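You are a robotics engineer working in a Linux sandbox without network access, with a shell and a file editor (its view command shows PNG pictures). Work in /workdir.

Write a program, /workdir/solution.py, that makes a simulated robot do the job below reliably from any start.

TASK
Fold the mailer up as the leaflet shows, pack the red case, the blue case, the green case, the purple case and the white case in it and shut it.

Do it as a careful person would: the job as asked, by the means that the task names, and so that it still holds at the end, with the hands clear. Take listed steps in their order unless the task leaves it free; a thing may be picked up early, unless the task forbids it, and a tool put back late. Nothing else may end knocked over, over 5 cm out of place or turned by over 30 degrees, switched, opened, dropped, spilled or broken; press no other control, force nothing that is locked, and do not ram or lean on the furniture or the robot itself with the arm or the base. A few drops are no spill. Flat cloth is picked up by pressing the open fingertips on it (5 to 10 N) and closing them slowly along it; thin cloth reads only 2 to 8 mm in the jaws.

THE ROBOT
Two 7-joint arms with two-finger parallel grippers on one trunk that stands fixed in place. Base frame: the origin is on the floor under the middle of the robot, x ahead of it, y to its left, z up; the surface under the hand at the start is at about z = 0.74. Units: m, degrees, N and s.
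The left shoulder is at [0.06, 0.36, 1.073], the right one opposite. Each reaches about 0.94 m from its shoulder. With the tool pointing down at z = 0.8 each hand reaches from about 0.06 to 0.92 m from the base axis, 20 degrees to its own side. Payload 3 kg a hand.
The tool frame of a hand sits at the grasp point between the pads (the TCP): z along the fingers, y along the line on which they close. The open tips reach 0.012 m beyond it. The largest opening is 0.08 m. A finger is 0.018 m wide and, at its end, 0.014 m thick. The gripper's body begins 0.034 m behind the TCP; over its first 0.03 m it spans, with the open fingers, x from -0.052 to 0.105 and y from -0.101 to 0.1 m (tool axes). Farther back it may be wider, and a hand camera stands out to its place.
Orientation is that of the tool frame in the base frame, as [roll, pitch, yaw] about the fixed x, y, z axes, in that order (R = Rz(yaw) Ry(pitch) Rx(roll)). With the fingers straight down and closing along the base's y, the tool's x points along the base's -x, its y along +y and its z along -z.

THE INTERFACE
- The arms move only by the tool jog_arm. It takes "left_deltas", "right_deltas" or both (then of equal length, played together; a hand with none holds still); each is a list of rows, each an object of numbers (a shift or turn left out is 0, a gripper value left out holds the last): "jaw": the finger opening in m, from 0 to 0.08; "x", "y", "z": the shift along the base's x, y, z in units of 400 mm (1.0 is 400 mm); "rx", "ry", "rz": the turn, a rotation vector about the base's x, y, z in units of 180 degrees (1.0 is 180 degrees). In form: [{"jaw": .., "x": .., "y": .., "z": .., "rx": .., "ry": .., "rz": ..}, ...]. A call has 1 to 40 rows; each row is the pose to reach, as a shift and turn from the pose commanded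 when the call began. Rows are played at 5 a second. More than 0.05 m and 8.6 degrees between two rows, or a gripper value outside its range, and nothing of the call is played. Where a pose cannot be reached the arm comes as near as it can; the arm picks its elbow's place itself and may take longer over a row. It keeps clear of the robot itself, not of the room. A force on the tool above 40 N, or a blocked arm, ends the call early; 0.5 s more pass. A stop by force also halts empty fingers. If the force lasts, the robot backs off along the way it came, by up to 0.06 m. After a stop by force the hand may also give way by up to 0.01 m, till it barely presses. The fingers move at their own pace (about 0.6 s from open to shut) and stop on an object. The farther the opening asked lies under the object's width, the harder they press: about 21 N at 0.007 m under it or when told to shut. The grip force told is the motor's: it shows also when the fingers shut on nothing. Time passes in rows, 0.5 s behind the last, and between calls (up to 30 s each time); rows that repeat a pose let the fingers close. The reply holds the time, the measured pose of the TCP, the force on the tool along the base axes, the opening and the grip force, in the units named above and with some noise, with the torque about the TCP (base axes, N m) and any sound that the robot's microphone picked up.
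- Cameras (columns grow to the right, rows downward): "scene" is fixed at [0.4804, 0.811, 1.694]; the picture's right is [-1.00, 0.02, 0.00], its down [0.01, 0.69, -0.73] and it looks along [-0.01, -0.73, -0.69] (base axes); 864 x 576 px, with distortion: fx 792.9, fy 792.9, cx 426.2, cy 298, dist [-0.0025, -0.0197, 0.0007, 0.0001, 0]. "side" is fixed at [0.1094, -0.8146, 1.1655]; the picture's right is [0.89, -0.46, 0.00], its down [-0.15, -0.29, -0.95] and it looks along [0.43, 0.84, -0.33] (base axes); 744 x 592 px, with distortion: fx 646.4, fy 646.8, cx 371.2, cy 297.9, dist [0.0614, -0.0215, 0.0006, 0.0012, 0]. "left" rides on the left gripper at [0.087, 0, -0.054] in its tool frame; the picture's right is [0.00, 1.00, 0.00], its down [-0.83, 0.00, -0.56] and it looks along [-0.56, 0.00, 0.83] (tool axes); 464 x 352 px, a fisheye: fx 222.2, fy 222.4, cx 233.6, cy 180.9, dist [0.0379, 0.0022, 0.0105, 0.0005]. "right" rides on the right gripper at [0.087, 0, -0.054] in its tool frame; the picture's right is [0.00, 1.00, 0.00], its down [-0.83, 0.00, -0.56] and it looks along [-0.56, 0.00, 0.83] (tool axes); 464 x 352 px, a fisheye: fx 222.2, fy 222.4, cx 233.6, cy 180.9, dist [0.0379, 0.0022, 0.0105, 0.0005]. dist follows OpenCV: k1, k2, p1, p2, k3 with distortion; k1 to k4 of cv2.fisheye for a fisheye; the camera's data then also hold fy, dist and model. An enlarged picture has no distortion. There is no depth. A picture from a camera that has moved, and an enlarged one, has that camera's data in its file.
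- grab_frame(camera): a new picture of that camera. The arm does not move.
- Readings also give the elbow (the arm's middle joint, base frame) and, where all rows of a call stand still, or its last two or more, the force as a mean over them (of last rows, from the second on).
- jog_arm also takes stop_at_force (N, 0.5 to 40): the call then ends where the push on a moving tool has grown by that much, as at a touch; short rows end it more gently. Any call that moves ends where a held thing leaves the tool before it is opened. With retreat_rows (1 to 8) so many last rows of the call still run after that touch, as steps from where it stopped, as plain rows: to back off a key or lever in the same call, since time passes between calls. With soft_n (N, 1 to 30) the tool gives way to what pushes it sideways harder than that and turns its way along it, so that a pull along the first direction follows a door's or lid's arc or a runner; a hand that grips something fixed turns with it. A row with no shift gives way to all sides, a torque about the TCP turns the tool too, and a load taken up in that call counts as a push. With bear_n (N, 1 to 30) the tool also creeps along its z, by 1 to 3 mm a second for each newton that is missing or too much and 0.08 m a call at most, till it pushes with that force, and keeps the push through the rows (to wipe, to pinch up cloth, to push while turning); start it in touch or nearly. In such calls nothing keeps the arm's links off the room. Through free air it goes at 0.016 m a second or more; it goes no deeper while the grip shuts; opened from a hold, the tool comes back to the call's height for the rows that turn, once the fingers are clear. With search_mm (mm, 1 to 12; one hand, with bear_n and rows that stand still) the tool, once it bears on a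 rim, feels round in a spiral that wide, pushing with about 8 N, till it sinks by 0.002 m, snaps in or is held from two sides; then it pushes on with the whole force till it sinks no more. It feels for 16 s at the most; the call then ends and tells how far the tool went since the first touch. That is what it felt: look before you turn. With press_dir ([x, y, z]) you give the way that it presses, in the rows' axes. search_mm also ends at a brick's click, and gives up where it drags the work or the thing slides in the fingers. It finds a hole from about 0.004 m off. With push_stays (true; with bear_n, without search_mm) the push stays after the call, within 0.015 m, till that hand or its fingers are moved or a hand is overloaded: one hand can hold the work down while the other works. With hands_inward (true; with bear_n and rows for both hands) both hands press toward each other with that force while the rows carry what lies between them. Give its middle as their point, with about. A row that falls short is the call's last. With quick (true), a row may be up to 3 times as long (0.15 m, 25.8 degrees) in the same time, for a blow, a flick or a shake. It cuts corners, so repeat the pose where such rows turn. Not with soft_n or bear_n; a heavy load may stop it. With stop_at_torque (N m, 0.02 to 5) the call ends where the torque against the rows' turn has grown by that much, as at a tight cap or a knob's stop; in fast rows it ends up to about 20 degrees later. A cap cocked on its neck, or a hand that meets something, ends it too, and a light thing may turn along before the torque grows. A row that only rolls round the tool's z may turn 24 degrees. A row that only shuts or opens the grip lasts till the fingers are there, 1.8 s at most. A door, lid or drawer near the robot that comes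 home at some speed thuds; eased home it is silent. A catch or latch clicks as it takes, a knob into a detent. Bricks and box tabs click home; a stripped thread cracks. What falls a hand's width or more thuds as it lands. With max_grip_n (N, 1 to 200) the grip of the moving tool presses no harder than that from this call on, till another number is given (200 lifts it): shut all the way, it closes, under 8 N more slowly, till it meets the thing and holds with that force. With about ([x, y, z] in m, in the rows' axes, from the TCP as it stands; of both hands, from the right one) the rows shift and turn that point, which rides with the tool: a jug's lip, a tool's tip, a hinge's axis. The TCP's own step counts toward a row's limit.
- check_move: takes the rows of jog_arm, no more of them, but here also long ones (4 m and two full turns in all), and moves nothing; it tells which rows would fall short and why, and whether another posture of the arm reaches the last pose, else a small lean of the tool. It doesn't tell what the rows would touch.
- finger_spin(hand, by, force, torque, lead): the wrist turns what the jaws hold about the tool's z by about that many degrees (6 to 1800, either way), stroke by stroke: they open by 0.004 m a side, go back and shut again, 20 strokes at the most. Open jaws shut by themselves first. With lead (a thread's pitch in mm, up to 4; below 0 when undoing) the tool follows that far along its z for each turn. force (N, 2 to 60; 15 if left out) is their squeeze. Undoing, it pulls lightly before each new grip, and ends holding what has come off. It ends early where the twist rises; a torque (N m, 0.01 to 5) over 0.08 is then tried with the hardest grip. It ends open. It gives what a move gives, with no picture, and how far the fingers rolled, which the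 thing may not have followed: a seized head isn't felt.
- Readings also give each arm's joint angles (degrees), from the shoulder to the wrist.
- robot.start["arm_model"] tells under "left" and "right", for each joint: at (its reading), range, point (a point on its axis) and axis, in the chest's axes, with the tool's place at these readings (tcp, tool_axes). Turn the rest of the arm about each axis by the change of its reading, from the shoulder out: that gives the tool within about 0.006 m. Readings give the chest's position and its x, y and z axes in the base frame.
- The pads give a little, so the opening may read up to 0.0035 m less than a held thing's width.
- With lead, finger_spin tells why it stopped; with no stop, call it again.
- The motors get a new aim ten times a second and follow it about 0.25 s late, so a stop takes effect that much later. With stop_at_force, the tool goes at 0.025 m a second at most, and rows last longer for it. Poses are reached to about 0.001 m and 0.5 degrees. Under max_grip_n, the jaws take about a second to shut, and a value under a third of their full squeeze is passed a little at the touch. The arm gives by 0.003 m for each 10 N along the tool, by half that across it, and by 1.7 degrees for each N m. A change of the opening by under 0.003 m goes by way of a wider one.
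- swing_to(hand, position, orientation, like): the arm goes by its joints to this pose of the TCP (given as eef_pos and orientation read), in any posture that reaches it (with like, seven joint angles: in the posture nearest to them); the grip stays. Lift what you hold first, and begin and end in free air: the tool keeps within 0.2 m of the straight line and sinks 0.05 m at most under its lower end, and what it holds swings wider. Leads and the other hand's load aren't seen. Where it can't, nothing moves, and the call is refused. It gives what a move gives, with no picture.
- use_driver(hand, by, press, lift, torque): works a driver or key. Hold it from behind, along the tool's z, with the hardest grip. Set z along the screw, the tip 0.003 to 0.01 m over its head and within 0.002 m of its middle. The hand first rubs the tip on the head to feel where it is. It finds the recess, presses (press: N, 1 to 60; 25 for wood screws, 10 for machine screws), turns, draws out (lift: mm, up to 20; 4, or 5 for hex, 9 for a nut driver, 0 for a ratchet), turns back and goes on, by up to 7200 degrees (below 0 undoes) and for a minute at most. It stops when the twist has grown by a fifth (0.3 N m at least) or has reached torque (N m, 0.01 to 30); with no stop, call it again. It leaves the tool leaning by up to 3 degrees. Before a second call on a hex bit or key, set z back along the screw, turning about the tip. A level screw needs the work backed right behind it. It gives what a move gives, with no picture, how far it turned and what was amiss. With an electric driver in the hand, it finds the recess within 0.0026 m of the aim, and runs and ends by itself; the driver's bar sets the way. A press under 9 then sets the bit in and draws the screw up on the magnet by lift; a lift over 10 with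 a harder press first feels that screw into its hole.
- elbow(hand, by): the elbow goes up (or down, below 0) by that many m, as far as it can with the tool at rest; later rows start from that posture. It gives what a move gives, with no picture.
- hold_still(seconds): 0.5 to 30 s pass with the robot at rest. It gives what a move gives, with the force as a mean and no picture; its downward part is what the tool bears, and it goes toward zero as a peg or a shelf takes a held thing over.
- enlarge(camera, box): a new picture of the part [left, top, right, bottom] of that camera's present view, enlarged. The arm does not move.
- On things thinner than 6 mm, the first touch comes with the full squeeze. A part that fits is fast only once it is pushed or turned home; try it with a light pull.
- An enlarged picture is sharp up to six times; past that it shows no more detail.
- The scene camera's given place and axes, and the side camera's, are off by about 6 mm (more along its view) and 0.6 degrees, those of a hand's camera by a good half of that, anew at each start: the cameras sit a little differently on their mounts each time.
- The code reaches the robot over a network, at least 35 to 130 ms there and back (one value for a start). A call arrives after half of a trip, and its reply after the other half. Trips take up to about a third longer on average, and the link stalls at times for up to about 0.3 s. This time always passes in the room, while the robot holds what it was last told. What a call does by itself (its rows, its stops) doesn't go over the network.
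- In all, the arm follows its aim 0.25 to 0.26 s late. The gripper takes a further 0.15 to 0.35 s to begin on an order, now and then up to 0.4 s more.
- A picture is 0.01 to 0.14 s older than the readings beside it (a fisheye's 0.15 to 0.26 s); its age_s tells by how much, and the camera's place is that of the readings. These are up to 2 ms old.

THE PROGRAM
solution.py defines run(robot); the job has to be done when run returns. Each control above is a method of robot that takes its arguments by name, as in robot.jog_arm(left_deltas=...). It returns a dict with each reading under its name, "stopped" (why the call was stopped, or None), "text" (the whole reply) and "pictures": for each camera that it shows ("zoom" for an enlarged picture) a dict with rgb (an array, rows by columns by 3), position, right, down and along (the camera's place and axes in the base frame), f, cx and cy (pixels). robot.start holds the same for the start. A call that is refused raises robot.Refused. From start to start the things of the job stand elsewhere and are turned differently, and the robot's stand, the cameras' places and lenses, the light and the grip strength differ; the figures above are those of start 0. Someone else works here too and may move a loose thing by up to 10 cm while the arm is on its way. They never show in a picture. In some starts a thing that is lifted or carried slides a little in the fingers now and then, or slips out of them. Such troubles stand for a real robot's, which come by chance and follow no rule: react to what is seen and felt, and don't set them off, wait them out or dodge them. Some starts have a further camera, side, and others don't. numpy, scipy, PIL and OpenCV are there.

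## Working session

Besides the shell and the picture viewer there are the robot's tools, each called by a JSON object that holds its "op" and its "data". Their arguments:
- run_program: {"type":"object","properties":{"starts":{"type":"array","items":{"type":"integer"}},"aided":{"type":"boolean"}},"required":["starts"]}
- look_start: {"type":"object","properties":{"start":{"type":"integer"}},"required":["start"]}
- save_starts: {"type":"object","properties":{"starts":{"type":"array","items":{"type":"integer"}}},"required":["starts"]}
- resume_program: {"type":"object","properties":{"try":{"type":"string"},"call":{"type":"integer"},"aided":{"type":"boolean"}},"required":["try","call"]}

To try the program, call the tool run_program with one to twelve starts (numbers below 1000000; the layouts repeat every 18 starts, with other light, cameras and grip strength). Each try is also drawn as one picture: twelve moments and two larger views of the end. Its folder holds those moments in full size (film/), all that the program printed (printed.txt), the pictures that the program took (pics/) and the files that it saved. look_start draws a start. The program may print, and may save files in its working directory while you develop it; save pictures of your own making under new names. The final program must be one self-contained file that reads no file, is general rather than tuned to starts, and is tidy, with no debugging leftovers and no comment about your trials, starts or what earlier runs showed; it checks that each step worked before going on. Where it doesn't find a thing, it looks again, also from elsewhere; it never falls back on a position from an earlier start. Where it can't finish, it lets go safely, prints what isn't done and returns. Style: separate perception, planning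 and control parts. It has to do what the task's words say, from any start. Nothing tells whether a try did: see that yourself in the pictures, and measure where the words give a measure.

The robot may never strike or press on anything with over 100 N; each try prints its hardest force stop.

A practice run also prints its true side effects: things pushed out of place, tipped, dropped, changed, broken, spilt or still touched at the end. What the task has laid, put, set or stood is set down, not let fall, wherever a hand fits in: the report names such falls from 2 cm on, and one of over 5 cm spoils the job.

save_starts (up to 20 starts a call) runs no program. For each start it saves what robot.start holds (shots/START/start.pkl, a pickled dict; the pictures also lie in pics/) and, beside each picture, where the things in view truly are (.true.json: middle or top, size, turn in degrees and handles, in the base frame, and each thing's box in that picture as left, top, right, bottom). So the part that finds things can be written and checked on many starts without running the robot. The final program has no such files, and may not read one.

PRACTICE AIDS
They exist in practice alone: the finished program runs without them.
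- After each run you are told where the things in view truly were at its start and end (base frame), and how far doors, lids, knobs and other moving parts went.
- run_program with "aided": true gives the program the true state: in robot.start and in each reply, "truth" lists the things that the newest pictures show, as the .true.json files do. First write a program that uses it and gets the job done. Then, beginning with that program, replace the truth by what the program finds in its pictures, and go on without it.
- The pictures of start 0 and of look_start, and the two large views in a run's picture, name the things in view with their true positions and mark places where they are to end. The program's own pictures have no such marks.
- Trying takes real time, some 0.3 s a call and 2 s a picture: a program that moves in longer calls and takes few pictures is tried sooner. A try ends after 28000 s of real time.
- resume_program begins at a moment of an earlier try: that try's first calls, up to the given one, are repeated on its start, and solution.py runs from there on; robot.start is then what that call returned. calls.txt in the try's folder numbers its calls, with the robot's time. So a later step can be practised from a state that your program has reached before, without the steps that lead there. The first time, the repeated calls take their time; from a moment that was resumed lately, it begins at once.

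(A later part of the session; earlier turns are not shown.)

```bash
cd /workdir && grep -n heard runs/066_start4/log.txt | cut -c1-250; ./lg 066_start4 '5|6' 'lower|touch<|travel<travel|swing|pin<' | cut -c1-170 | sed 's/<fold_[a-z]*//; s/|[lr] y1[0-9.]* F[0-9]* //'
```

```text
162:161 394s pin<pin_card |l -64,155.1,15.8 F-4,-7,25 j40.7 |  heard: click, click
== 066_start4
#### 5 folding the wings (call 155, 379 s)
165 404s pry_up |r 129,154.7,13.1 F-0,0,0 j0.0 | 
166 406s pry_up |r 128,155.1,13.1 F7,-0,1 j0.0 | 
167 408s pry_up |r 128,155.5,13.1 F11,-2,2 j0.0 | 
168 414s pry_up |r 115,154.7,33.0 F0,1,-0 j0.0 | w+=6
169 415s pry_up |r 134,154.0,28.0 F0,-0,0 j0.0 | 
170 416s fold_panel |r 132,155.0,13.9 F-0,-0,-0 j0.0 | 
171 421s fold_panel |r 95,155.0,34.8 F4,2,1 j0.0 | w+=103 M-1.0,0.9,-92 t0
172 424s fold_panel |r 78,155.1,23.7 F3,0,2 j0.0 | w+=158
173 434s wait |r y156.8 F3 | 
174 437s fold_panel |r 119,154.7,57.4 F-1,-1,0 j0.0 | w+=95
175 438s let_go |r 591,-80.8,109.6 F1,-0,-0 j0.0 | 
176 441s travel<views |l -131,37.9,164.7 F-0,-1,0 j80.1 |r 130,48.1,171.4 F-0,-0,-0 j79.9 | wt=81
  FIT 2v matched 0.99 cpu 1.1 err [ 0.1  0.6 -0.2] w+=100/94
  CASES  white:[742. -64.] m0.60 e59.9 a33
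189 468s pry_up |l 130,154.8,13.3 F6,0,0 j0.0 | 
190 470s pry_up |l 130,155.0,13.2 F13,-1,1 j0.0 | 
191 476s pry_up |l 117,154.3,33.9 F0,0,0 j0.0 | 
192 477s pry_up |l 135,155.4,29.0 F1,0,0 j0.0 | 
193 478s fold_panel |l 134,155.9,13.4 F0,-1,-1 j0.0 | 
194 483s fold_panel |l 95,156.5,41.9 F1,-3,15 j0.0 | w-=101
195 484s fold_panel |l 125,155.4,29.1 F-0,-0,-0 j0.0 | w-=48
  PRINT Looking again: the finger slipped over the edge of the card
196 486s let_go |l 602,163.6,110.1 F-0,-0,-0 j0.0 |r y-28.3 F30 | 
197 490s travel<views |l -130,38.9,168.6 F0,-0,0 j79.7 |r 129,49.5,166.3 F0,-0,-0 j80.1 | 
  FIT 2v matched 0.99 cpu 1.4 err [ 0.2  0.3 -0.2] w+=101/94 w-=47/48
  CASES  white:[798.  27.] m0.63 e157.1 a-3
209 517s fold_panel |l 98,154.2,34.5 F4,0,0 j0.0 | w-=102
210 520s fold_panel |l 82,155.3,23.7 F2,-1,2 j0.0 | w-=158
211 530s wait |r y156.1 F28 | 
212 534s fold_panel |l 122,154.9,55.6 F-0,-1,-1 j0.0 | w-=94
213 535s let_go |l 603,157.8,107.9 F0,0,0 j0.0 |r y-27.0 F28 | 
214 538s travel<views |l -130,39.4,168.3 F-0,-0,-0 j80.0 |r 129,48.7,165.2 F0,-0,0 j79.7 | 
  FIT 2v matched 0.99 cpu 1.4 err [ 0.2 -0.1 -0.2] w+=101/94 w-=102/94
  CASES  white:[800.  52.] m0.66 e181.2 a-4
#### 6 folding the flap and the back wall (call 217, 540 s)
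220 549s grip<hold_front_wall |r -54,-53.7,27.0 F-0,-0,-0 j9.0 | 
221 551s tip_mailer<hold_front_wall |r -55,-55.8,26.7 F0,0,-0 j9.0 |  M-0.9,-0.1,-92 t4
  PRINT Looking again: something was in the way of the fingers
224 558s grip<let_go |r 384,-9.9,26.7 F0,-0,-0 j27.1 |  M442.0,42.0,-92 t0
225 560s travel<views |l -130,92.8,169.1 F-0,-0,0 j79.8 | 
226 563s travel<views |r 130,106.5,170.6 F0,1,0 j80.0 | 
  FIT 2v matched 0.97 cpu 1.1 err [-0.3  0.5 -0.8] w+=102/94 w-=102/94 f=3/0
  CASES  red:[561. 286.] m0.75 e1.8 a-5
  CASES  blue:[751. 234.] m0.87 e3.4 a1
  CASES  white:[802.  77.] m0.64 e206.3 a-14
231 571s grip<hold_front_wall |r -55,-53.4,26.2 F0,0,0 j9.3 | 
232 573s tip_mailer<hold_front_wall |r -55,-54.9,26.9 F0,0,0 j9.3 |  M-0.5,0.4,-93 t4
235 579s crease_flap<flap |l 42,195.3,20.5 F0,2,1 j58.0 |r y-56.4 F2 |  M-0.6,-1.6,-93 t4
236 581s crease_flap<flap |l 42,189.7,17.8 F4,8,4 j58.1 |r y-58.7 F9 | iw=100 l=5 f=13 M-1.8,-5.6,-92 t1
237 582s crease_flap<flap |l 41,190.1,14.4 F4,4,13 j58.3 |r y-58.5 F10 | f=17
238 590s crease_flap<flap |l 41,168.7,25.2 F2,11,13 j27.4 |r y-58.5 F10 | bw=-5 f=111
239 592s wait<crease_flap |r y-58.4 F9 | f=116
240 594s crease_flap<flap |l 40,183.5,23.1 F2,2,12 j54.9 |r y-57.8 F7 | f=63
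241 595s crease_flap<flap |l 41,181.2,84.3 F-1,-1,-0 j55.3 | l=-0 M-0.5,0.4,-93 t4
242 597s tip_mailer<flap |r -54,-53.1,27.3 F0,0,0 j9.0 |  M0.5,0.3,-93 t1
243 598s grip<let_go |r 386,-8.7,26.8 F0,0,0 j27.5 | iw=97
244 600s travel<views |l -132,94.5,170.4 F0,-0,-0 j80.3 | bw=0
245 603s travel<views |r 131,104.5,169.1 F0,1,-0 j80.4 | 
  FIT 2v matched 0.91 cpu 1.3 err [-0.8  0.9 -0.4] w+=102/94 w-=100/94 f=59/63
  CASES  blue:[751. 234.] m0.87 e3.4 a2
  CASES  white:[805. 175.] m0.61 e302.9 a-9
250 612s grip<hold_front_wall |r -55,-52.0,27.7 F0,0,-0 j9.3 | wt=83
251 613s tip_mailer<hold_front_wall |r -55,-54.7,27.4 F1,0,-0 j9.3 |  M-0.8,0.9,-93 t4
254 620s raise_back_wall<back_wall |l 63,145.0,58.9 F2,4,-0 j80.3 |r y-56.8 F6 | l=10 M-1.0,-2.1,-93 t4
255 621s tip_mailer<raise_back_wall |r -54,-54.0,27.4 F-2,-3,3 j9.1 | l=12 M0.0,-1.2,-93 t1
256 626s raise_back_wall<back_wall |l 61,164.3,144.0 F0,0,-0 j80.3 |r y-52.4 F4 | l=1 M0.2,0.8,-93 t0
257 628s grip<let_go |r 385,-7.0,26.8 F-0,-0,1 j27.2 | 
258 630s travel<views |r 129,50.9,168.6 F0,0,0 j79.8 | bw=26
259 633s travel<views |l -130,34.9,172.4 F-0,-0,-0 j80.3 | 
  FIT 2v matched 0.98 cpu 1.6 err [ 0.2 -0.2 -0.9] w+=102/94 w-=101/94 bw=26/26
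  CASES  white:[913. 107.] m0.62 e281.1 a20
```

```bash
cd /workdir && ./lg 066_start4 '7' 'xxx' | cut -c1-150 | grep -vE 'grip<|move_case<p' | head -60; ./lg 066_start4 '8' 'xxx' | cut -c1-190
```

```text
== 066_start4
#### 7 packing the cases (call 261, 633 s)
262 638s travel<approach |l -251,102.2,80.8 F1,1,0 j52.1 | 
  CASES  red:[559. 286.] m0.84 e0.8 a-1
264 640s make_way<pack_case |r 256,60.3,201.3 F-1,1,0 j79.8 | 
269 654s set_down_case<move_case |l 472,88.1,28.7 F0,-0,0 j36.3 | 
270 655s set_down_case<move_case |l 472,87.2,24.8 F-0,0,-1 j36.3 |  touch
272 658s set_down_case<move_case |l 471,87.8,85.5 F0,0,-1 j44.1 | 
273 662s travel<approach |l -212,294.6,81.0 F-1,0,0 j52.6 | 
  CASES  blue:[749. 236.] m0.82 e1.3 a0
279 675s set_down_case<move_case |l 428,90.5,30.5 F1,0,0 j36.0 | 
280 677s set_down_case<move_case |l 428,90.0,25.0 F-1,-1,0 j36.0 |  touch
282 680s set_down_case<move_case |l 428,91.9,84.6 F-1,-0,1 j44.1 | 
283 684s travel<approach |l -205,179.2,79.4 F0,-0,-0 j52.4 | 
  CASES  green:[634. 238.] m0.87 e1.3 a-1
285 685s make_way<pack_case |r 347,65.9,199.9 F-0,-0,0 j79.8 | 
290 698s set_down_case<move_case |l 465,-3.4,30.0 F-0,-0,-0 j36.3 | 
291 700s set_down_case<move_case |l 466,-4.6,25.7 F-2,0,-0 j36.3 |  touch
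293 703s set_down_case<move_case |l 466,-3.5,85.8 F1,0,1 j44.1 | 
294 707s travel<approach |l -82,17.7,199.7 F0,0,0 j44.1 |r 222,7.3,77.8 F-0,-1,0 j52.2 | 
  CASES  purple:[ 435. -180.] m0.79 e0.4 a0
296 709s make_way<pack_case |l -258,6.6,201.5 F1,-0,-0 j44.1 | 
301 720s set_down_case<move_case |r 422,1.2,30.4 F0,0,-0 j36.3 | 
302 722s set_down_case<move_case |r 423,1.0,24.5 F0,-1,0 j36.3 |  touch
304 726s set_down_case<move_case |r 422,0.5,83.8 F0,-0,-2 j44.4 | 
305 730s travel<approach |l -110,422.6,172.3 F-0,-0,-1 j52.0 |r 106,-12.7,199.2 F-0,-1,-1 j44.4 |  left hand OOR: row 17 (row 17: the arm is stretched
  PRINT Looking again: a pose was out of reach
306 734s travel<views |l -128,34.2,174.7 F0,-0,-0 j80.3 |r 129,51.7,168.6 F0,-0,0 j80.0 | 
309 737s swing_elbow<raise_elbows J[[36, 1, -12, 144, 0, 36, -66], [29, 7, 3, 136, -1, 37, -57]] | 
  FIT 2v matched 0.98 cpu 0.4 err [ 0.5 -0.3 -0.9] w+=103/94 w-=103/94
  CASES  white:[794.  70.] m0.66 e198.0 a-3
310 742s travel<approach |l -50,350.3,78.7 F0,1,0 j52.0 |r 223,58.8,199.8 F0,1,-0 j80.0 | 
  CASES  white:none
312 746s travel<views |l -130,33.2,169.9 F0,-1,0 j79.7 |r 130,51.5,170.3 F-0,-0,0 j80.0 | 
  CASES  white:[798.  71.] m0.61 e199.6 a-6
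315 752s travel<approach |l -53,353.1,81.0 F0,-0,-0 j52.0 |r 221,56.7,200.2 F-1,-0,1 j80.0 | 
  CASES  white:none
317 756s travel<views |l -129,35.1,169.4 F0,-1,-0 j80.0 |r 130,52.6,170.7 F-0,0,0 j80.0 | 
  CASES  white:[ 749. -124.] m0.81 e3.6 a0
320 761s travel<approach |l -173,31.8,200.2 F1,0,-0 j80.0 |r 146,315.6,77.6 F-0,0,0 j51.9 | 
  CASES  white:[ 750. -124.] m0.83 e1.7 a0
322 763s make_way<pack_case |l -305,23.3,200.6 F0,0,-0 j80.0 | 
327 777s set_down_case<move_case |r 448,44.0,30.2 F1,-1,-1 j36.4 | 
328 779s set_down_case<move_case |r 448,42.7,24.4 F-1,0,0 j36.4 |  touch
330 782s set_down_case<move_case |r 448,44.2,85.5 F0,0,-0 j44.4 | 
331 785s travel<views |l -128,36.6,168.6 F1,0,0 j80.0 |r 129,51.1,171.1 F0,-0,-0 j80.1 | 
  FIT 2v matched 0.96 cpu 0.4 err [ 0.7 -0.1 -0.9] w+=103/94 w-=105/94
== 066_start4
#### 8 shutting the lid (call 333, 785 s)
334 789s travel<travel |l 219,28.7,201.2 F0,0,0 j80.0 |r -86,-66.6,169.5 F0,-0,-0 j0.0 | 
335 791s swing_elbow<pin J[[26, -7, -14, 148, -3, 39, -75], [6, -4, 40, 153, -38, 21, 85]] | 
336 793s travel<travel |r -87,-66.1,74.5 F0,-1,-1 j0.0 | 
337 794s lower<touch |r -85,-65.8,54.0 F0,0,-0 j0.0 | 
338 796s touch<pin |r -85,-66.3,49.2 F-0,-0,0 j0.0 |  touch
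339 799s pin<lower_lid |r -85,-66.1,48.7 F-4,-2,19 j0.0 | 
340 802s travel<travel |l 62,156.3,73.0 F1,-0,0 j80.0 |r y-66.3 F20 | 
341 803s lower<lower_lid |l 61,157.0,53.3 F-0,1,-0 j80.0 |r y-66.3 F20 | 
342 807s lower_lid<shut |l 61,14.0,143.7 F0,0,-0 j80.0 |r y-66.6 F18 | l=9
343 809s lower_lid<shut |l 61,17.8,113.4 F0,1,3 j80.0 |r y-65.9 F19 | f=79
344 812s lower_lid<shut |l 61,-0.5,104.7 F1,-2,14 j80.0 |r y-66.4 F21 | l=19 f=66
345 815s lower_lid<shut |l y-0.3 F14 |r -189,-20.3,128.3 F-1,-1,-0 j0.0 | 
346 817s lower_lid<shut |l y-0.8 F11 |r -76,22.2,178.1 F0,0,0 j0.0 | l=21
347 819s lower_lid<shut |r -79,3.5,140.6 F1,-1,4 j0.0 | l=31
348 822s lower_lid<shut |l -62,-28.1,77.7 F0,-0,-1 j80.0 |r 77,-37.8,92.7 F0,1,0 j0.0 | l=66 f=64 M-2.2,1.1,-93 t0
349 823s lower_lid<shut |l 62,-28.8,72.9 F0,0,0 j80.0 | 
350 824s lower_lid<shut |l y-28.6 F3 |r -191,-21.4,129.4 F-0,0,-1 j0.0 | l=64
351 825s tuck_flap<shut |l 61,-28.8,71.3 F-1,1,2 j80.0 | 
352 826s tuck_flap<shut |l 62,-23.2,73.9 F1,0,5 j71.9 | l=59 f=71 M1.1,-1.0,-92 t0
353 828s tuck_flap<shut |l 61,-22.1,72.0 F1,1,5 j67.5 | f=83
354 830s tuck_flap<shut |l 61,-19.1,72.0 F0,1,5 j52.3 | l=57 f=116 M0.7,-7.0,-92 t0 stopped in row 3 (left hand): the held thing left the tool; the commanded pose is now the measured one
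355 831s tuck_flap<shut |l 62,-20.6,68.6 F1,-0,10 j57.2 | f=70
356 833s tuck_flap<shut |l 62,-17.1,69.0 F0,2,11 j51.6 | f=75 M0.5,-9.0,-91 t0 stopped in row 3 (left hand): the held thing left the tool; the commanded pose is now the measured one
357 835s tuck_flap<shut |l 61,-16.9,73.6 F4,0,14 j54.1 | l=51 f=70
358 836s tuck_flap<shut |l 61,-16.1,75.0 F4,0,18 j53.9 | 
359 837s tuck_flap<shut |l 61,-15.9,74.6 F5,-1,20 j54.3 | 
360 838s tuck_flap<shut |l 60,-15.1,74.0 F3,2,23 j54.9 | l=55 f=67
361 840s tuck_flap<shut |l 60,-12.6,72.4 F4,2,21 j58.5 | bw=84 l=57 f=89 be-=89 M-2.6,-10.8,-91 t0
362 841s tuck_flap<shut |l 59,-13.5,71.1 F3,3,25 j58.5 | 
363 842s tuck_flap<shut |l 59,-13.1,70.5 F3,2,28 j58.7 | l=60
364 844s tuck_flap<shut |l 60,-17.2,69.7 F1,2,23 j67.2 | l=62 f=75
365 845s tuck_flap<shut |l 59,-13.1,74.0 F3,5,33 j68.1 | bw=79 f=72
366 847s tuck_flap<shut |l 60,-18.8,79.7 F-1,1,9 j64.9 | l=45 f=80 M-1.9,-14.9,-91 t0
367 849s grip<let_go |l 428,106.5,79.5 F0,0,1 j79.7 | bw=82 l=51 f=64 M424.0,43.0,-90 t0
368 851s travel<views |l -129,32.9,169.8 F-0,0,0 j79.7 |r 132,49.7,169.9 F-1,1,-0 j79.3 | bw=51 l=35 M2.9,-30.6,-85 t0
  FIT 2v matched 0.56 cpu 7.9 err [26.   3.2  2.3] w+=103/94 w-=105/94 bw=87/51 l=5/35
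371 863s travel<views |l -125,-27.3,149.8 F1,-0,1 j79.7 |r 136,-9.0,149.6 F0,0,-0 j79.3 | 
  FIT 4v matched 0.44 cpu 16.7 err [24.6  2.3 -0.1] w+=104/94 w-=104/94 bw=92/51 l=-4/35
374 882s travel<views |l -114,128.6,328.6 F0,0,1 j79.7 |r 182,149.1,327.9 F0,-0,0 j79.3 | 
  FIT 6v matched 0.58 cpu 22.4 err [ 6.4  1.  -0.2] w+=103/94 w-=106/94 bw=62/51 l=25/35
```

```bash
cd /workdir; wc -l src/*; cat src/a_geom.py
```

```text
  150 src/a_geom.py
  404 src/b_see.py
  342 src/c_plan.py
  450 src/d_ctrl.py
  319 src/e_job.py
 1665 total
"""Folds a card mailer, packs five cases in it and shuts it.

Units are mm, degrees and N. The table frame is the robot's base frame lifted to the table top. The mailer frame has its
origin under the middle of the mailer's floor, x along its length and y toward its lid.
"""
import itertools
import re
from contextlib import suppress
from dataclasses import dataclass, field, replace
from functools import partial

import cv2
import numpy as np
from scipy import ndimage
from scipy.spatial.transform import Rotation

# ======================================================================================================================
# Geometry
# ======================================================================================================================

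TABLE_Z = 740.0
UP = np.array([0.0, 0.0, 1.0])
AXES = {'x': (1, 0, 0), 'y': (0, 1, 0), 'z': (0, 0, 1)}


def vec(*values):
    return np.array(values, float)


def rot(axis, angle):
    """Rotation matrix about a named or given unit axis."""
    x, y, z = AXES[axis] if isinstance(axis, str) else axis
    cross = np.array([[0, -z, y], [z, 0, -x], [-y, x, 0]], float)
    angle = np.radians(angle)
    return np.eye(3) + np.sin(angle) * cross + (1 - np.cos(angle)) * cross @ cross


def heading(angle):
    """Unit vector in a plane."""
    return vec(np.cos(np.radians(angle)), np.sin(np.radians(angle)))


def bearing(v):
    return np.degrees(np.arctan2(v[1], v[0]))


def wrap(angle, period=360.0):
    return (angle + period / 2) % period - period / 2


def rectangle(x0, x1, y0, y1):
    return np.array([(x0, y0), (x1, y0), (x1, y1), (x0, y1)], float)


def mirrored(half):
    """A polygon that is symmetric in x, from one of its halves."""
    return np.array(half + [(-x, y) for x, y in half[::-1]], float)


def placed(points, pose):
    """Points of a plane moved to the pose (x, y, yaw)."""
    return np.asarray(points, float) @ rot('z', pose[2])[:2, :2].T + pose[:2]


def at_height(points, z):
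    points = np.asarray(points, float)
    return np.concatenate([points, np.full(points.shape[:-1] + (1,), float(z))], -1)


# ======================================================================================================================
# What is known of the things
# ======================================================================================================================

CARD = 2.8              # thickness of the card
CASE_WIDTH, CASE_HEIGHT = 37.0, 26.0
CASES = ('red', 'blue', 'green', 'purple', 'white')


@dataclass
class Panel:
    """A stiff piece of the blank, drawn flat. It folds up about its hinge; `out` points from the hinge into the panel."""
    parent: str
    hinge: tuple
    out: tuple
    outline: np.ndarray

    def rim(self, spacing=5.0):
        """Points along the outline, and the outline's direction at each."""
        points, directions = [], []
        for a, b in zip(self.outline, np.roll(self.outline, -1, 0)):
            length = np.linalg.norm(b - a)
            count = max(1, round(length / spacing))
            points += [a + (b - a) * (k + 0.5) / count for k in range(count)]
            directions += [(b - a) / length] * count
        return np.array(points), np.array(directions)


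def blank_panels():
    panels = {
        'floor': Panel('', (0, 0), (0, 1), rectangle(-96.5, 96.5, -56.5, 56.5)),
        'front wall': Panel('floor', (0, -56.5), (0, -1), rectangle(-98.5, 98.5, -93.3, -56.5)),
        'wall top': Panel('front wall', (0, -93.3), (0, -1), rectangle(-94.5, 94.5, -100.5, -93.3)),
        'inner wall': Panel('wall top', (0, -100.5), (0, -1),
                            mirrored([(94.5, -100.5), (92, -135.5), (70, -135.5), (70, -138.5), (36, -138.5), (36, -135.5)])),
        'back wall': Panel('floor', (0, 56.5), (0, 1), rectangle(-96.5, 96.5, 56.5, 94)),
        'lid': Panel('back wall', (0, 94), (0, 1), rectangle(-93.5, 93.5, 94, 197.3)),
        'flap': Panel('lid', (0, 197.3), (0, 1), mirrored([(88, 197.3), (76.5, 225.3)])),
    }
    front_ear = [(100, -53.5), (132.4, -53.5), (132.4, -81), (122.5, -100.7), (100, -100.7)]
    back_ear = [(100, 53.5), (132, 53.5), (132, 78), (122.5, 97.4), (100, 97.4)]
    wing = [(93.5, 100), (102.5, 104), (109, 111), (116, 121), (122, 132), (122, 179), (93.5, 190)]
    for s in (1, -1):
        flip = vec(s, 1)
        side = f'side{s:+}'
        panels[side] = Panel('floor', (96.5 * s, 0), (s, 0), rectangle(96.5, 134, -53.5, 53.5) * flip)
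        panels[f'front ear{s:+}'] = Panel(side, (0, -53.5), (0, -1), front_ear * flip)
        panels[f'back ear{s:+}'] = Panel(side, (0, 53.5), (0, 1), back_ear * flip)
        panels[f'wing{s:+}'] = Panel('lid', (91.8 * s, 0), (s, 0), wing * flip)
    return panels


PANELS = blank_panels()


@dataclass
class Mailer:
    """Where the mailer lies (x, y, yaw) and how far its panels are folded."""
    pose: np.ndarray
    folds: dict = field(default_factory=dict)

    def moved(self, pose=None, folds=None):
        return Mailer(self.pose if pose is None else np.array(pose, float), {**self.folds, **(folds or {})})

    def frames(self):
        """For each panel, the turn and shift that take its flat drawing into the table frame."""
        frames = {'': (rot('z', self.pose[2]), vec(self.pose[0], self.pose[1], 0))}
        for name, panel in PANELS.items():
            turn, shift = frames[panel.parent]
            if self.folds.get(name):
                fold = rot((panel.out[1], -panel.out[0], 0), self.folds[name])
                pivot = vec(*panel.hinge, CARD / 2)
                turn, shift = turn @ fold, shift + turn @ (pivot - fold @ pivot)
            frames[name] = turn, shift
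        return frames

    def faces(self):
        """For each panel, the corners of its lower and upper face in the table frame."""
        frames = self.frames()
        return {name: [at_height(panel.outline, z) @ frames[name][0].T + frames[name][1] for z in (0, CARD)]
                for name, panel in PANELS.items()}
```

```bash
cd /workdir; cat src/b_see.py
```

```text
# ======================================================================================================================
# Perception
# ======================================================================================================================

def sample(image, pixels, border=0.0):
    """Values of an image at the given (column, row) places."""
    pixels = np.asarray(pixels, np.float32)
    grid = pixels.reshape(-1, pixels.shape[-2], 2)
    values = cv2.remap(image, grid, None, cv2.INTER_LINEAR, borderMode=cv2.BORDER_CONSTANT, borderValue=(border,) * 3)
    return values.reshape(pixels.shape[:-1] + image.shape[2:])


class View:
    """One picture of a hand camera, with the camera's place in the table frame."""

    def __init__(self, hand, picture, opening, mount, grey=None):
        self.hand, self.picture, self.mount = hand, picture, mount
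        self.place = np.array(picture['position']) * 1000 - TABLE_Z * UP
        self.axes = np.array([picture[key] for key in ('right', 'down', 'along')]).T
        self.rgb = picture['rgb'].astype(np.float32)
        self.clear = self._clear_of_hand(opening)
        self.balance(self._commonest_grey() if grey is None else grey)

    def balance(self, grey):
        """Takes the camera's colour cast out; `grey` is the table's colour."""
        self.grey = grey
        self.colour = self.rgb / grey.astype(np.float32)
        red, green, blue = np.moveaxis(self.colour, -1, 0)
        self.light = (red + green + blue) / 3
        self.brown = (red - blue) / (self.light + 20)
        self.shade = np.log(cv2.GaussianBlur(self.light, (0, 0), 0.7) + 10)
        self.card = (self.brown > 0.2) & (green > blue) & (green > 0.6 * red) & (red > green)

    def _commonest_grey(self):
        rgb = cv2.blur(self.rgb, (3, 3))[self.clear]
        tint = np.log(rgb[:, [0, 2]] + 1) - np.log(rgb[:, [1]] + 1)
        pale = (rgb.min(1) > 60) & (rgb.max(1) < 250) & (abs(tint[:, 0] - tint[:, 1]) < 0.25) & (abs(tint).max(1) < 0.2)
        red, blue = np.exp(np.median(tint[pale], 0)) if pale.any() else (1, 1)
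        return vec(red, 1, blue)

    def _pixels(self, local):
        """Fisheye projection of points in the camera's axes."""
        picture = self.picture
        radius = np.hypot(local[..., 0], local[..., 1]) + 1e-9
        angle = np.arctan2(radius, local[..., 2])
        scale = angle * np.polyval([*picture['dist'][::-1], 1], np.minimum(angle, 1.5) ** 2) / radius
        return local[..., :2] * scale[..., None] * (picture['f'], picture['fy']) + (picture['cx'], picture['cy'])

    def project(self, points, mount=None):
        """Pixels of points in the table frame. The mount is the camera's shift and turn from its given place."""
        mount = self.mount if mount is None else mount
        turn = Rotation.from_rotvec(mount[3:], degrees=True).as_matrix()
        return self._pixels(((points - self.place) @ self.axes - mount[:3]) @ turn)

    def _clear_of_hand(self, opening):
        """Pixels that show the room rather than the lens's rim, the fingers or the gripper's body."""
        rows, columns = np.indices(self.rgb.shape[:2])
        right, down = (columns - self.picture['cx']) / self.picture['f'], (rows - self.picture['cy']) / self.picture['f']
        clear = ((np.hypot(right, down) < 1.02) & (down < 0.66 - 0.24 * right ** 2)).astype(np.uint8)
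        to_camera = np.array([(0, 1, 0), (-0.827, 0, -0.563), (-0.563, 0, 0.827)]).T
        share = np.linspace(0, 1, 12)[:, None, None, None]
        for s in (1, -1):
            for section in [(-2, 14), (17, 14), (-2, -10), (19, -10)], [(-2, -8), (20, -4), (0, -36), (42, -36)]:
                corners = np.array([(x, s * (opening / 2 + y), z) for x in (-12, 12) for y, z in section])
                points = (corners[:, None] * share + corners[None] * (1 - share)).reshape(-1, 3)
                pixels = self._pixels((points - (87, 0, -54)) @ to_camera)
                cv2.fillConvexPoly(clear, cv2.convexHull(pixels.astype(np.int32)), 0)
        return ndimage.binary_erosion(clear, iterations=3)

    def shows(self, pixels):
        return sample(self.clear.astype(np.float32), pixels) > 0.99

    def silhouette(self, mailer, zoom=2):
        """Mask of the mailer as this camera would see it, `zoom` times finer than the picture."""
        mask = np.zeros(np.multiply(self.clear.shape, zoom), np.uint8)
        share = np.linspace(0, 1, 8, endpoint=False)[None, :, None]
        for lower, upper in mailer.faces().values():
            rings = [(face[:, None] * (1 - share) + np.roll(face, -1, 0)[:, None] * share).reshape(-1, 3) for face in (lower, upper)]
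            lower, upper = np.round(((self.project(np.array(rings)) + 0.5) * zoom - 0.5) * 8).astype(np.int32)
            strips = np.stack([lower, np.roll(lower, -1, 0), np.roll(upper, -1, 0), upper], 1)
            for polygons in [lower], [upper], strips[::2], strips[1::2]:
                cv2.fillPoly(mask, list(polygons), 1, shift=3)
        return mask


class Grid:
    """A top view of a part of the table: rows go along x, columns along y."""

    def __init__(self, low, high, cell):
        self.low, self.cell = np.array(low, float), cell
        self.shape = tuple(np.ceil((np.array(high) - self.low) / cell).astype(int))
        self.points = np.moveaxis(np.mgrid[:self.shape[0], :self.shape[1]], 0, -1) * cell + self.low

    def mask(self, polygons):
        mask = np.zeros(self.shape, np.uint8)
        for polygon in polygons:
            cv2.fillPoly(mask, [np.round((polygon[:, :2] - self.low)[:, ::-1] / self.cell * 8).astype(np.int32)], 1, shift=3)
        return mask.astype(bool)

    def value(self, image, points):
        return ndimage.map_coordinates(image, np.moveaxis((points - self.low) / self.cell, -1, 0), order=1, mode='nearest')


def search_mailer(views, guess, turns):
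    """Rough search of the whole table for the card's shape, trying the guess turned by each of `turns`."""
    grid = Grid((150, -600), (1100, 600), 4.0)
    seen = []
    for view in views:
        pixels = view.project(at_height(grid.points, CARD))
        seen.append((view, pixels, (sample(view.card.astype(np.float32), pixels) - 0.5) * view.shows(pixels)))
    best = -np.inf, guess
    for turn in turns:
        trial = guess.moved(guess.pose + (0, 0, turn))
        score = 0
        for view, pixels, evidence in seen:
            if trial.folds:
                shape = sample(view.silhouette(trial, 1), pixels).astype(np.float32)
            else:
                shape = grid.mask([faces[0] for faces in trial.faces().values()]).astype(np.float32)
            template = 2 * shape - cv2.dilate(shape, np.ones((13, 13)))
            score = score + np.fft.irfft2(np.fft.rfft2(evidence) * np.conj(np.fft.rfft2(template)), grid.shape)
        peak = np.unravel_index(np.argmax(score), grid.shape)
        if score[peak] > best[0]:
            shift = wrap(np.array(peak), np.array(grid.shape)) * grid.cell
            best = score[peak], trial.moved(trial.pose + (*shift, 0))
    return best[1]


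class Rims:
    """Points along the edges of both faces of all panels."""

    def __init__(self):
        self.parts = {}
        for name, panel in PANELS.items():
            points, directions = panel.rim()
            self.parts[name] = np.concatenate([[at_height(points + step * directions, z) for step in (0, 1)] for z in (0, CARD)], 1)
        self.owner = np.concatenate([[name] * part.shape[1] for name, part in self.parts.items()])

    def of(self, mailer):
        """The points in the table frame, and as many again 1 mm farther along their edges."""
        frames = mailer.frames()
        return np.concatenate([part @ frames[name][0].T + frames[name][1] for name, part in self.parts.items()], 1)


RIMS = Rims()


def match_edges(view, mailer, reach):
    """Pairs the points on the mailer's expected outline with the card's edge in the picture, up to `reach` pixels off.

    Returns the points' numbers, the outline's normals, the edge's pixels, and how many points should have shown."""
    pixels, ahead = view.project(RIMS.of(mailer))
    along = (ahead - pixels) / (np.linalg.norm(ahead - pixels, axis=1, keepdims=True) + 1e-9)
    normals = along[:, ::-1] * (1, -1)
    mask = view.silhouette(mailer)

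    def covered(offsets):
        return sample(mask, (pixels[:, None] + normals[:, None] * np.array(offsets)[:, None] + 0.5) * 2 - 0.5) > 0

    normals[covered([1.0])[:, 0]] *= -1
    inner, outer = covered([-0.8, -2.5]), covered([0.9, 2, 3.5, 5])
    offsets = np.arange(-reach - 2, reach + 2.1, 0.5)
    lines = pixels[:, None] + normals[:, None] * offsets[:, None]
    usable = np.flatnonzero(inner.all(1) & ~outer.any(1) & view.shows(lines[:, abs(offsets) < 4]).all(1))
    if not len(usable):
        return usable, normals[usable], pixels[usable], 0
    lines, normals = lines[usable], normals[usable]
    brown = sum(sample(view.brown, lines + along[usable, None] * k) for k in (-1, 0, 1)) / 3
    drop = -ndimage.gaussian_filter1d(brown, 1.5, axis=1, order=1)
    inside, outside = np.roll(brown, 4, 1), np.roll(brown, -4, 1)
    good = (inside > 0.2) & (inside < 0.95) & (abs(outside) < 0.2) & (abs(offsets) <= reach) & view.shows(lines)
    merit = np.where(good, drop * (1 - 0.5 * (offsets / reach) ** 2), 0)
    rows, peak = np.arange(len(usable)), np.clip(merit.argmax(1), 1, len(offsets) - 2)
    before, top, after = (drop[rows, peak + k] for k in (-1, 0, 1))
    fine = np.clip((after - before) / (2 * np.maximum(2 * top - before - after, 1e-6)), -1, 1)
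    edges = lines[rows, peak] + normals * fine[:, None] * 0.5
    found = merit[rows, peak] > 0.015
    return usable[found], normals[found], edges[found], len(usable)


@dataclass
class Fit:
    mailer: Mailer
    mounts: dict
    matched: float          # share of the expected outline that was found in its place
    spread: np.ndarray      # standard deviations of x, y and yaw


def fit_mailer(views, guess, loose=None, calibrate=False, reaches=(12, 8, 5, 3, 3)):
    """Fits the mailer's outline to the pictures. `loose` tells for each uncertain fold how far off it may be.

    With `calibrate`, the cameras' mounts are fitted too."""
    loose = loose or {}
    hands = sorted({view.hand for view in views}) if calibrate else []
    mounts = {view.hand: view.mount for view in views}
    prior = np.concatenate([guess.pose, [guess.folds.get(name, 0) for name in loose], np.zeros(6 * len(hands)), [-0.3]])
    leeway = np.concatenate([[30, 30, 15], list(loose.values()), *[[3.5, 3.5, 4, 0.35, 0.35, 0.35]] * len(hands), [0.1]])

    def unpack(x):
        fitted = x[3 + len(loose):-1].reshape(-1, 6)
        return guess.moved(x[:3], dict(zip(loose, x[3:]))), {**mounts, **dict(zip(hands, fitted))}

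    def misfit(x, matches):
        mailer, mount = unpack(x)
        points = RIMS.of(mailer)[0]
        return np.concatenate([((view.project(points[index], mount[view.hand]) - edges) * normals).sum(1) + x[-1]
                               for view, (index, normals, edges, _) in zip(views, matches)])

    x = prior.copy()
    for reach in reaches:
        mailer, mount = unpack(x)
        for view in views:
            view.mount = mount[view.hand]
        matches = [match_edges(view, mailer, reach) for view in views]
        errors = misfit(x, matches)
        slopes = np.stack([(misfit(x + 0.01 * step, matches) - errors) / 0.01 for step in np.eye(len(x))], 1)
        step = np.zeros(len(x))
        for width in np.geomspace(reach, reach / 4, 5):
            weights = 0.3 / (1 + ((errors + slopes @ step) / width) ** 2) ** 2
            normal = slopes.T * weights @ slopes + np.diag(leeway ** -2.0)
            step = -np.linalg.solve(normal, slopes.T * weights @ errors + (x - prior) / leeway ** 2)
        x = x + step
    expected = sum(match[3] for match in matches)
    errors = misfit(x, matches)
    return Fit(*unpack(x), (abs(errors) < 1.5).sum() / max(expected, 30), np.sqrt(np.diag(np.linalg.inv(normal))[:3]))


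def likeness(view, mailer):
    """How well the mailer's outline covers the card in a picture, and its raised rims lie on edges."""
    points = RIMS.of(mailer)
    pixels, ahead = view.project(points[:, points[0, :, 2] > 8]) if points[0, :, 2].max() > 8 else view.project(points[:, :1])
    normals = (ahead - pixels)[:, ::-1] * (1, -1) / (np.linalg.norm(ahead - pixels, axis=1, keepdims=True) + 1e-9)
    across = sample(view.shade, pixels[:, None] + normals[:, None] * np.arange(-2, 3)[:, None])
    contrast = np.minimum(abs(across[:, 2:] - across[:, :-2]).max(1), 0.3)
    return ((view.card - 0.5) * view.clear * view.silhouette(mailer, 1)).sum() + 8 * (contrast - 0.13) @ view.shows(pixels)


def best_fold(views, mailer, name):
    """The mailer with a fold, and those that go with it, as the pictures show them best; in doubt it stays as it is."""
    if name == 'front wall':
        trials = [{name: wall, 'wall top': top, 'inner wall': inner} for wall in range(0, 91, 10)
                  for top, inner in ((0, 0), (25, 0), (50, 0), (70, 0), (55, 45), (82, 97))]
    elif name == 'lid':
        trials = [{'back wall': wall, name: lid} for wall in range(10, 91, 10) for lid in range(0, 91, 10)]
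    elif name in ('wall top', 'inner wall'):
        trials = []
    else:
        trials = [{name: angle} for angle in range(-44 if 'ear' in name else 0, 121, 4)]

    def score(folds):
        change = sum(abs(angle - mailer.folds.get(name, 0)) for name, angle in folds.items())
        return sum(likeness(view, mailer.moved(folds=folds)) for view in views) - 0.5 * change

    return mailer.moved(folds=max([{}, *trials], key=score))


def refit_mailer(views, guess, unsure=()):
    """Fits a mailer that may have been shifted, and whose `unsure` folds may be at any angle."""
    loose = {**{name: 3 for name, angle in guess.folds.items() if angle}, **dict.fromkeys(unsure, 8)}
    fits = []
    for start in lambda: guess, lambda: search_mailer(views, guess, range(-30, 31, 6)):
        fit = fit_mailer(views, start(), loose)
        if unsure:
            mailer = guess.moved(fit.mailer.pose)
            for name in unsure:
                mailer = best_fold(views, mailer, name)
            fit = fit_mailer(views, mailer, loose, reaches=(6, 4, 3))
        fits.append(fit)
        if fit.matched > 0.75:
            break
    return max(fits, key=lambda fit: fit.matched)


@dataclass
class Case:
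    name: str
    pose: np.ndarray        # x, y and the yaw of one of its sides
    merit: float = 0.0

    def outline(self):
        half = CASE_WIDTH / 2
        return placed(rectangle(-half, half, -half, half), self.pose)


def has_tint(colour, name):
    """Pixels of the named case's hue."""
    red, green, blue = np.moveaxis(colour + 4, -1, 0)
    if name == 'red':
        return (red > 1.7 * green) & (red > 1.5 * blue) & (blue > 0.75 * green)
    if name == 'blue':
        return (blue > 1.4 * green) & (blue > 1.45 * red) & (green > 0.85 * red)
    if name == 'green':
        return (green > 1.4 * red) & (green > 1.15 * blue)
    if name == 'purple':
        return (blue > 1.35 * green) & (red > 1.18 * green) & (blue > red)
    return (np.ptp(colour, axis=-1) < 0.22 * green) & (green > 45)


class TopView:
    """A picture redrawn from above at the height of the cases' tops."""

    def __init__(self, view, grid, top):
        pixels = view.project(at_height(grid.points, top))
        self.grid, self.colour, self.shown = grid, sample(view.colour, pixels), view.shows(pixels)
        rays = at_height(grid.points, top) - view.place
        self.grain = (rays ** 2).sum(-1) / abs(rays[..., 2]) / view.picture['f']

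    def ring_score(self, name):
        """How well each cell matches the gold ring in the middle of the named case's top."""
        red, green, blue = np.moveaxis(self.colour, -1, 0)
        gold = np.ascontiguousarray({'white': red - blue, 'green': red}.get(name, green))
        half, span = round(11 / self.grid.cell), round(28 / self.grid.cell) | 1
        radius = np.hypot(*np.mgrid[-half:half + 1, -half:half + 1]) * self.grid.cell
        blur = 0.5 + 0.8 * min(self.grain[self.shown].mean(), 1.8) if self.shown.any() else 1
        template = np.exp(-0.5 * ((radius - 5.6) / blur) ** 2).astype(np.float32)
        match = np.pad(cv2.matchTemplate(gold, template, cv2.TM_CCOEFF_NORMED), half)
        tinted = cv2.blur((has_tint(self.colour, name) & self.shown).astype(np.float32), (span, span))
        return np.clip(match, 0, 1) * np.clip(2.5 * tinted - 0.4, 0, 1) * self.shown

    def square(self, centre):
        """The yaw of a case's top round a centre, and how clearly its sides show (0 to 1)."""
        yaws = np.arange(-45, 45)
        side = np.stack(np.meshgrid(np.arange(14, 22.1, 0.5), np.arange(-13, 14), indexing='ij'), -1)
        points = np.array([[placed(side, (*centre, yaw + quarter)) for quarter in (0, 90, 180, 270)] for yaw in yaws])
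        profile = sample(np.log(self.colour + 10), (points - self.grid.low)[..., ::-1] / self.grid.cell).mean(3)
        steps = np.linalg.norm(profile[:, :, 3:] - profile[:, :, :-3], axis=-1).max(2)
        strength = ndimage.gaussian_filter1d(np.sqrt(steps).sum(1), 2, mode='wrap')
        return yaws[strength.argmax()], min(1.0, 4 * (1 - strength.min() / (strength.max() + 1e-9)))


def measure_case(view, name, place, top):
    """The case near a place in one picture, and the picture's grain there in mm."""
    above = TopView(view, Grid(place - 36, place + 36, 0.5), top)
    score = above.ring_score(name) * (np.linalg.norm(above.grid.points - place, axis=-1) < 10)
    centre = above.grid.points[np.unravel_index(score.argmax(), score.shape)] if score.any() else place
    yaw, clearness = above.square(centre)
    return Case(name, vec(*centre, yaw), score.max() * clearness), above.grain.mean()


def find_cases(views, names, centre, reach, top=CASE_HEIGHT):
    """Those of the named cases that show within reach of a place."""
    grid = Grid(centre - reach - 20, centre + reach + 20, 1.25)
    tops = [TopView(view, grid, top) for view in views]
    found = {}
    for name in names:
        votes = sum(ndimage.maximum_filter(above.ring_score(name), 3) ** 4 for above in tops)
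        votes = ndimage.gaussian_filter(votes, 1)
        peaks = (votes == ndimage.maximum_filter(votes, 25)) & (votes > 0.03)
        best = 0.0
        for place in grid.points[peaks][np.argsort(-votes[peaks])[:3]]:
            sightings = [pair for pair in (measure_case(view, name, place, top) for view in views) if pair[0].merit > 0.58]
            trust = sum(case.merit ** 2 for case, _ in sightings)
            if trust > best:
                best, found[name] = trust, max(sightings, key=lambda pair: pair[0].merit ** 2 / pair[1])[0]
    return found


@dataclass
class Table:
    grid: Grid
    free: np.ndarray        # cells of bare table, or under the mailer or a case
    edge: np.ndarray        # a point of the near edge, and the bearing from there into the table

    def depth(self, points):
        """How far points lie behind the near edge."""
        return (points - self.edge[:2]) @ heading(self.edge[2])


def map_table(views, mailer, cases):
    """Finds the bare table as the smooth grey region round the mailer, and its near edge."""
    grid = Grid((200, -600), (1100, 600), 3.0)
    blank = grid.mask([faces[0] for faces in mailer.faces().values()])
    away = ndimage.distance_transform_edt(~blank) * grid.cell
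    seeds = (away > 9) & (away < 40) & (grid.points[..., 0] > mailer.pose[0])
    free = np.zeros(grid.shape, bool)
    for view in views:
        shade = np.log(cv2.GaussianBlur(view.colour, (0, 0), 0.8) + 10)
        slope = np.hypot(*np.gradient(shade.mean(2)))
        labels, count = ndimage.label(ndimage.binary_opening((slope < 0.035) & (np.ptp(shade, axis=2) < 0.17) & view.clear))
        pixels = view.project(at_height(grid.points, 0))
        regions = ndimage.map_coordinates(labels, np.moveaxis(pixels[..., ::-1], -1, 0), order=0)
        seeded = np.bincount(regions[seeds], minlength=count + 1) > 40
        free |= seeded[regions] & (regions > 0)

    columns = np.flatnonzero(free.sum(0) > 5)
    if not len(columns):
        return None
    nearest = grid.points[free[:, columns].argmax(0), columns]

    def support(angle):
        depths = nearest @ heading(angle)
        votes = (abs(depths[:, None] - depths) < 4).sum(1) - (depths < depths[:, None] - 15).sum(1)
        return votes.max(), -abs(angle), depths[votes.argmax()], angle

    votes, _, depth, angle = max(support(angle) for angle in np.arange(-12, 12.1, 0.5))
    if votes < 30:
        return None
    table = Table(grid, free, vec(*heading(angle) * (depth - 6), angle))
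    loose = blank | grid.mask([case.outline() for case in cases])
    free |= ndimage.distance_transform_edt(~loose) * grid.cell < 8
    table.free = ndimage.binary_closing(free, iterations=5) & (table.depth(grid.points) > 0)
    return table
```

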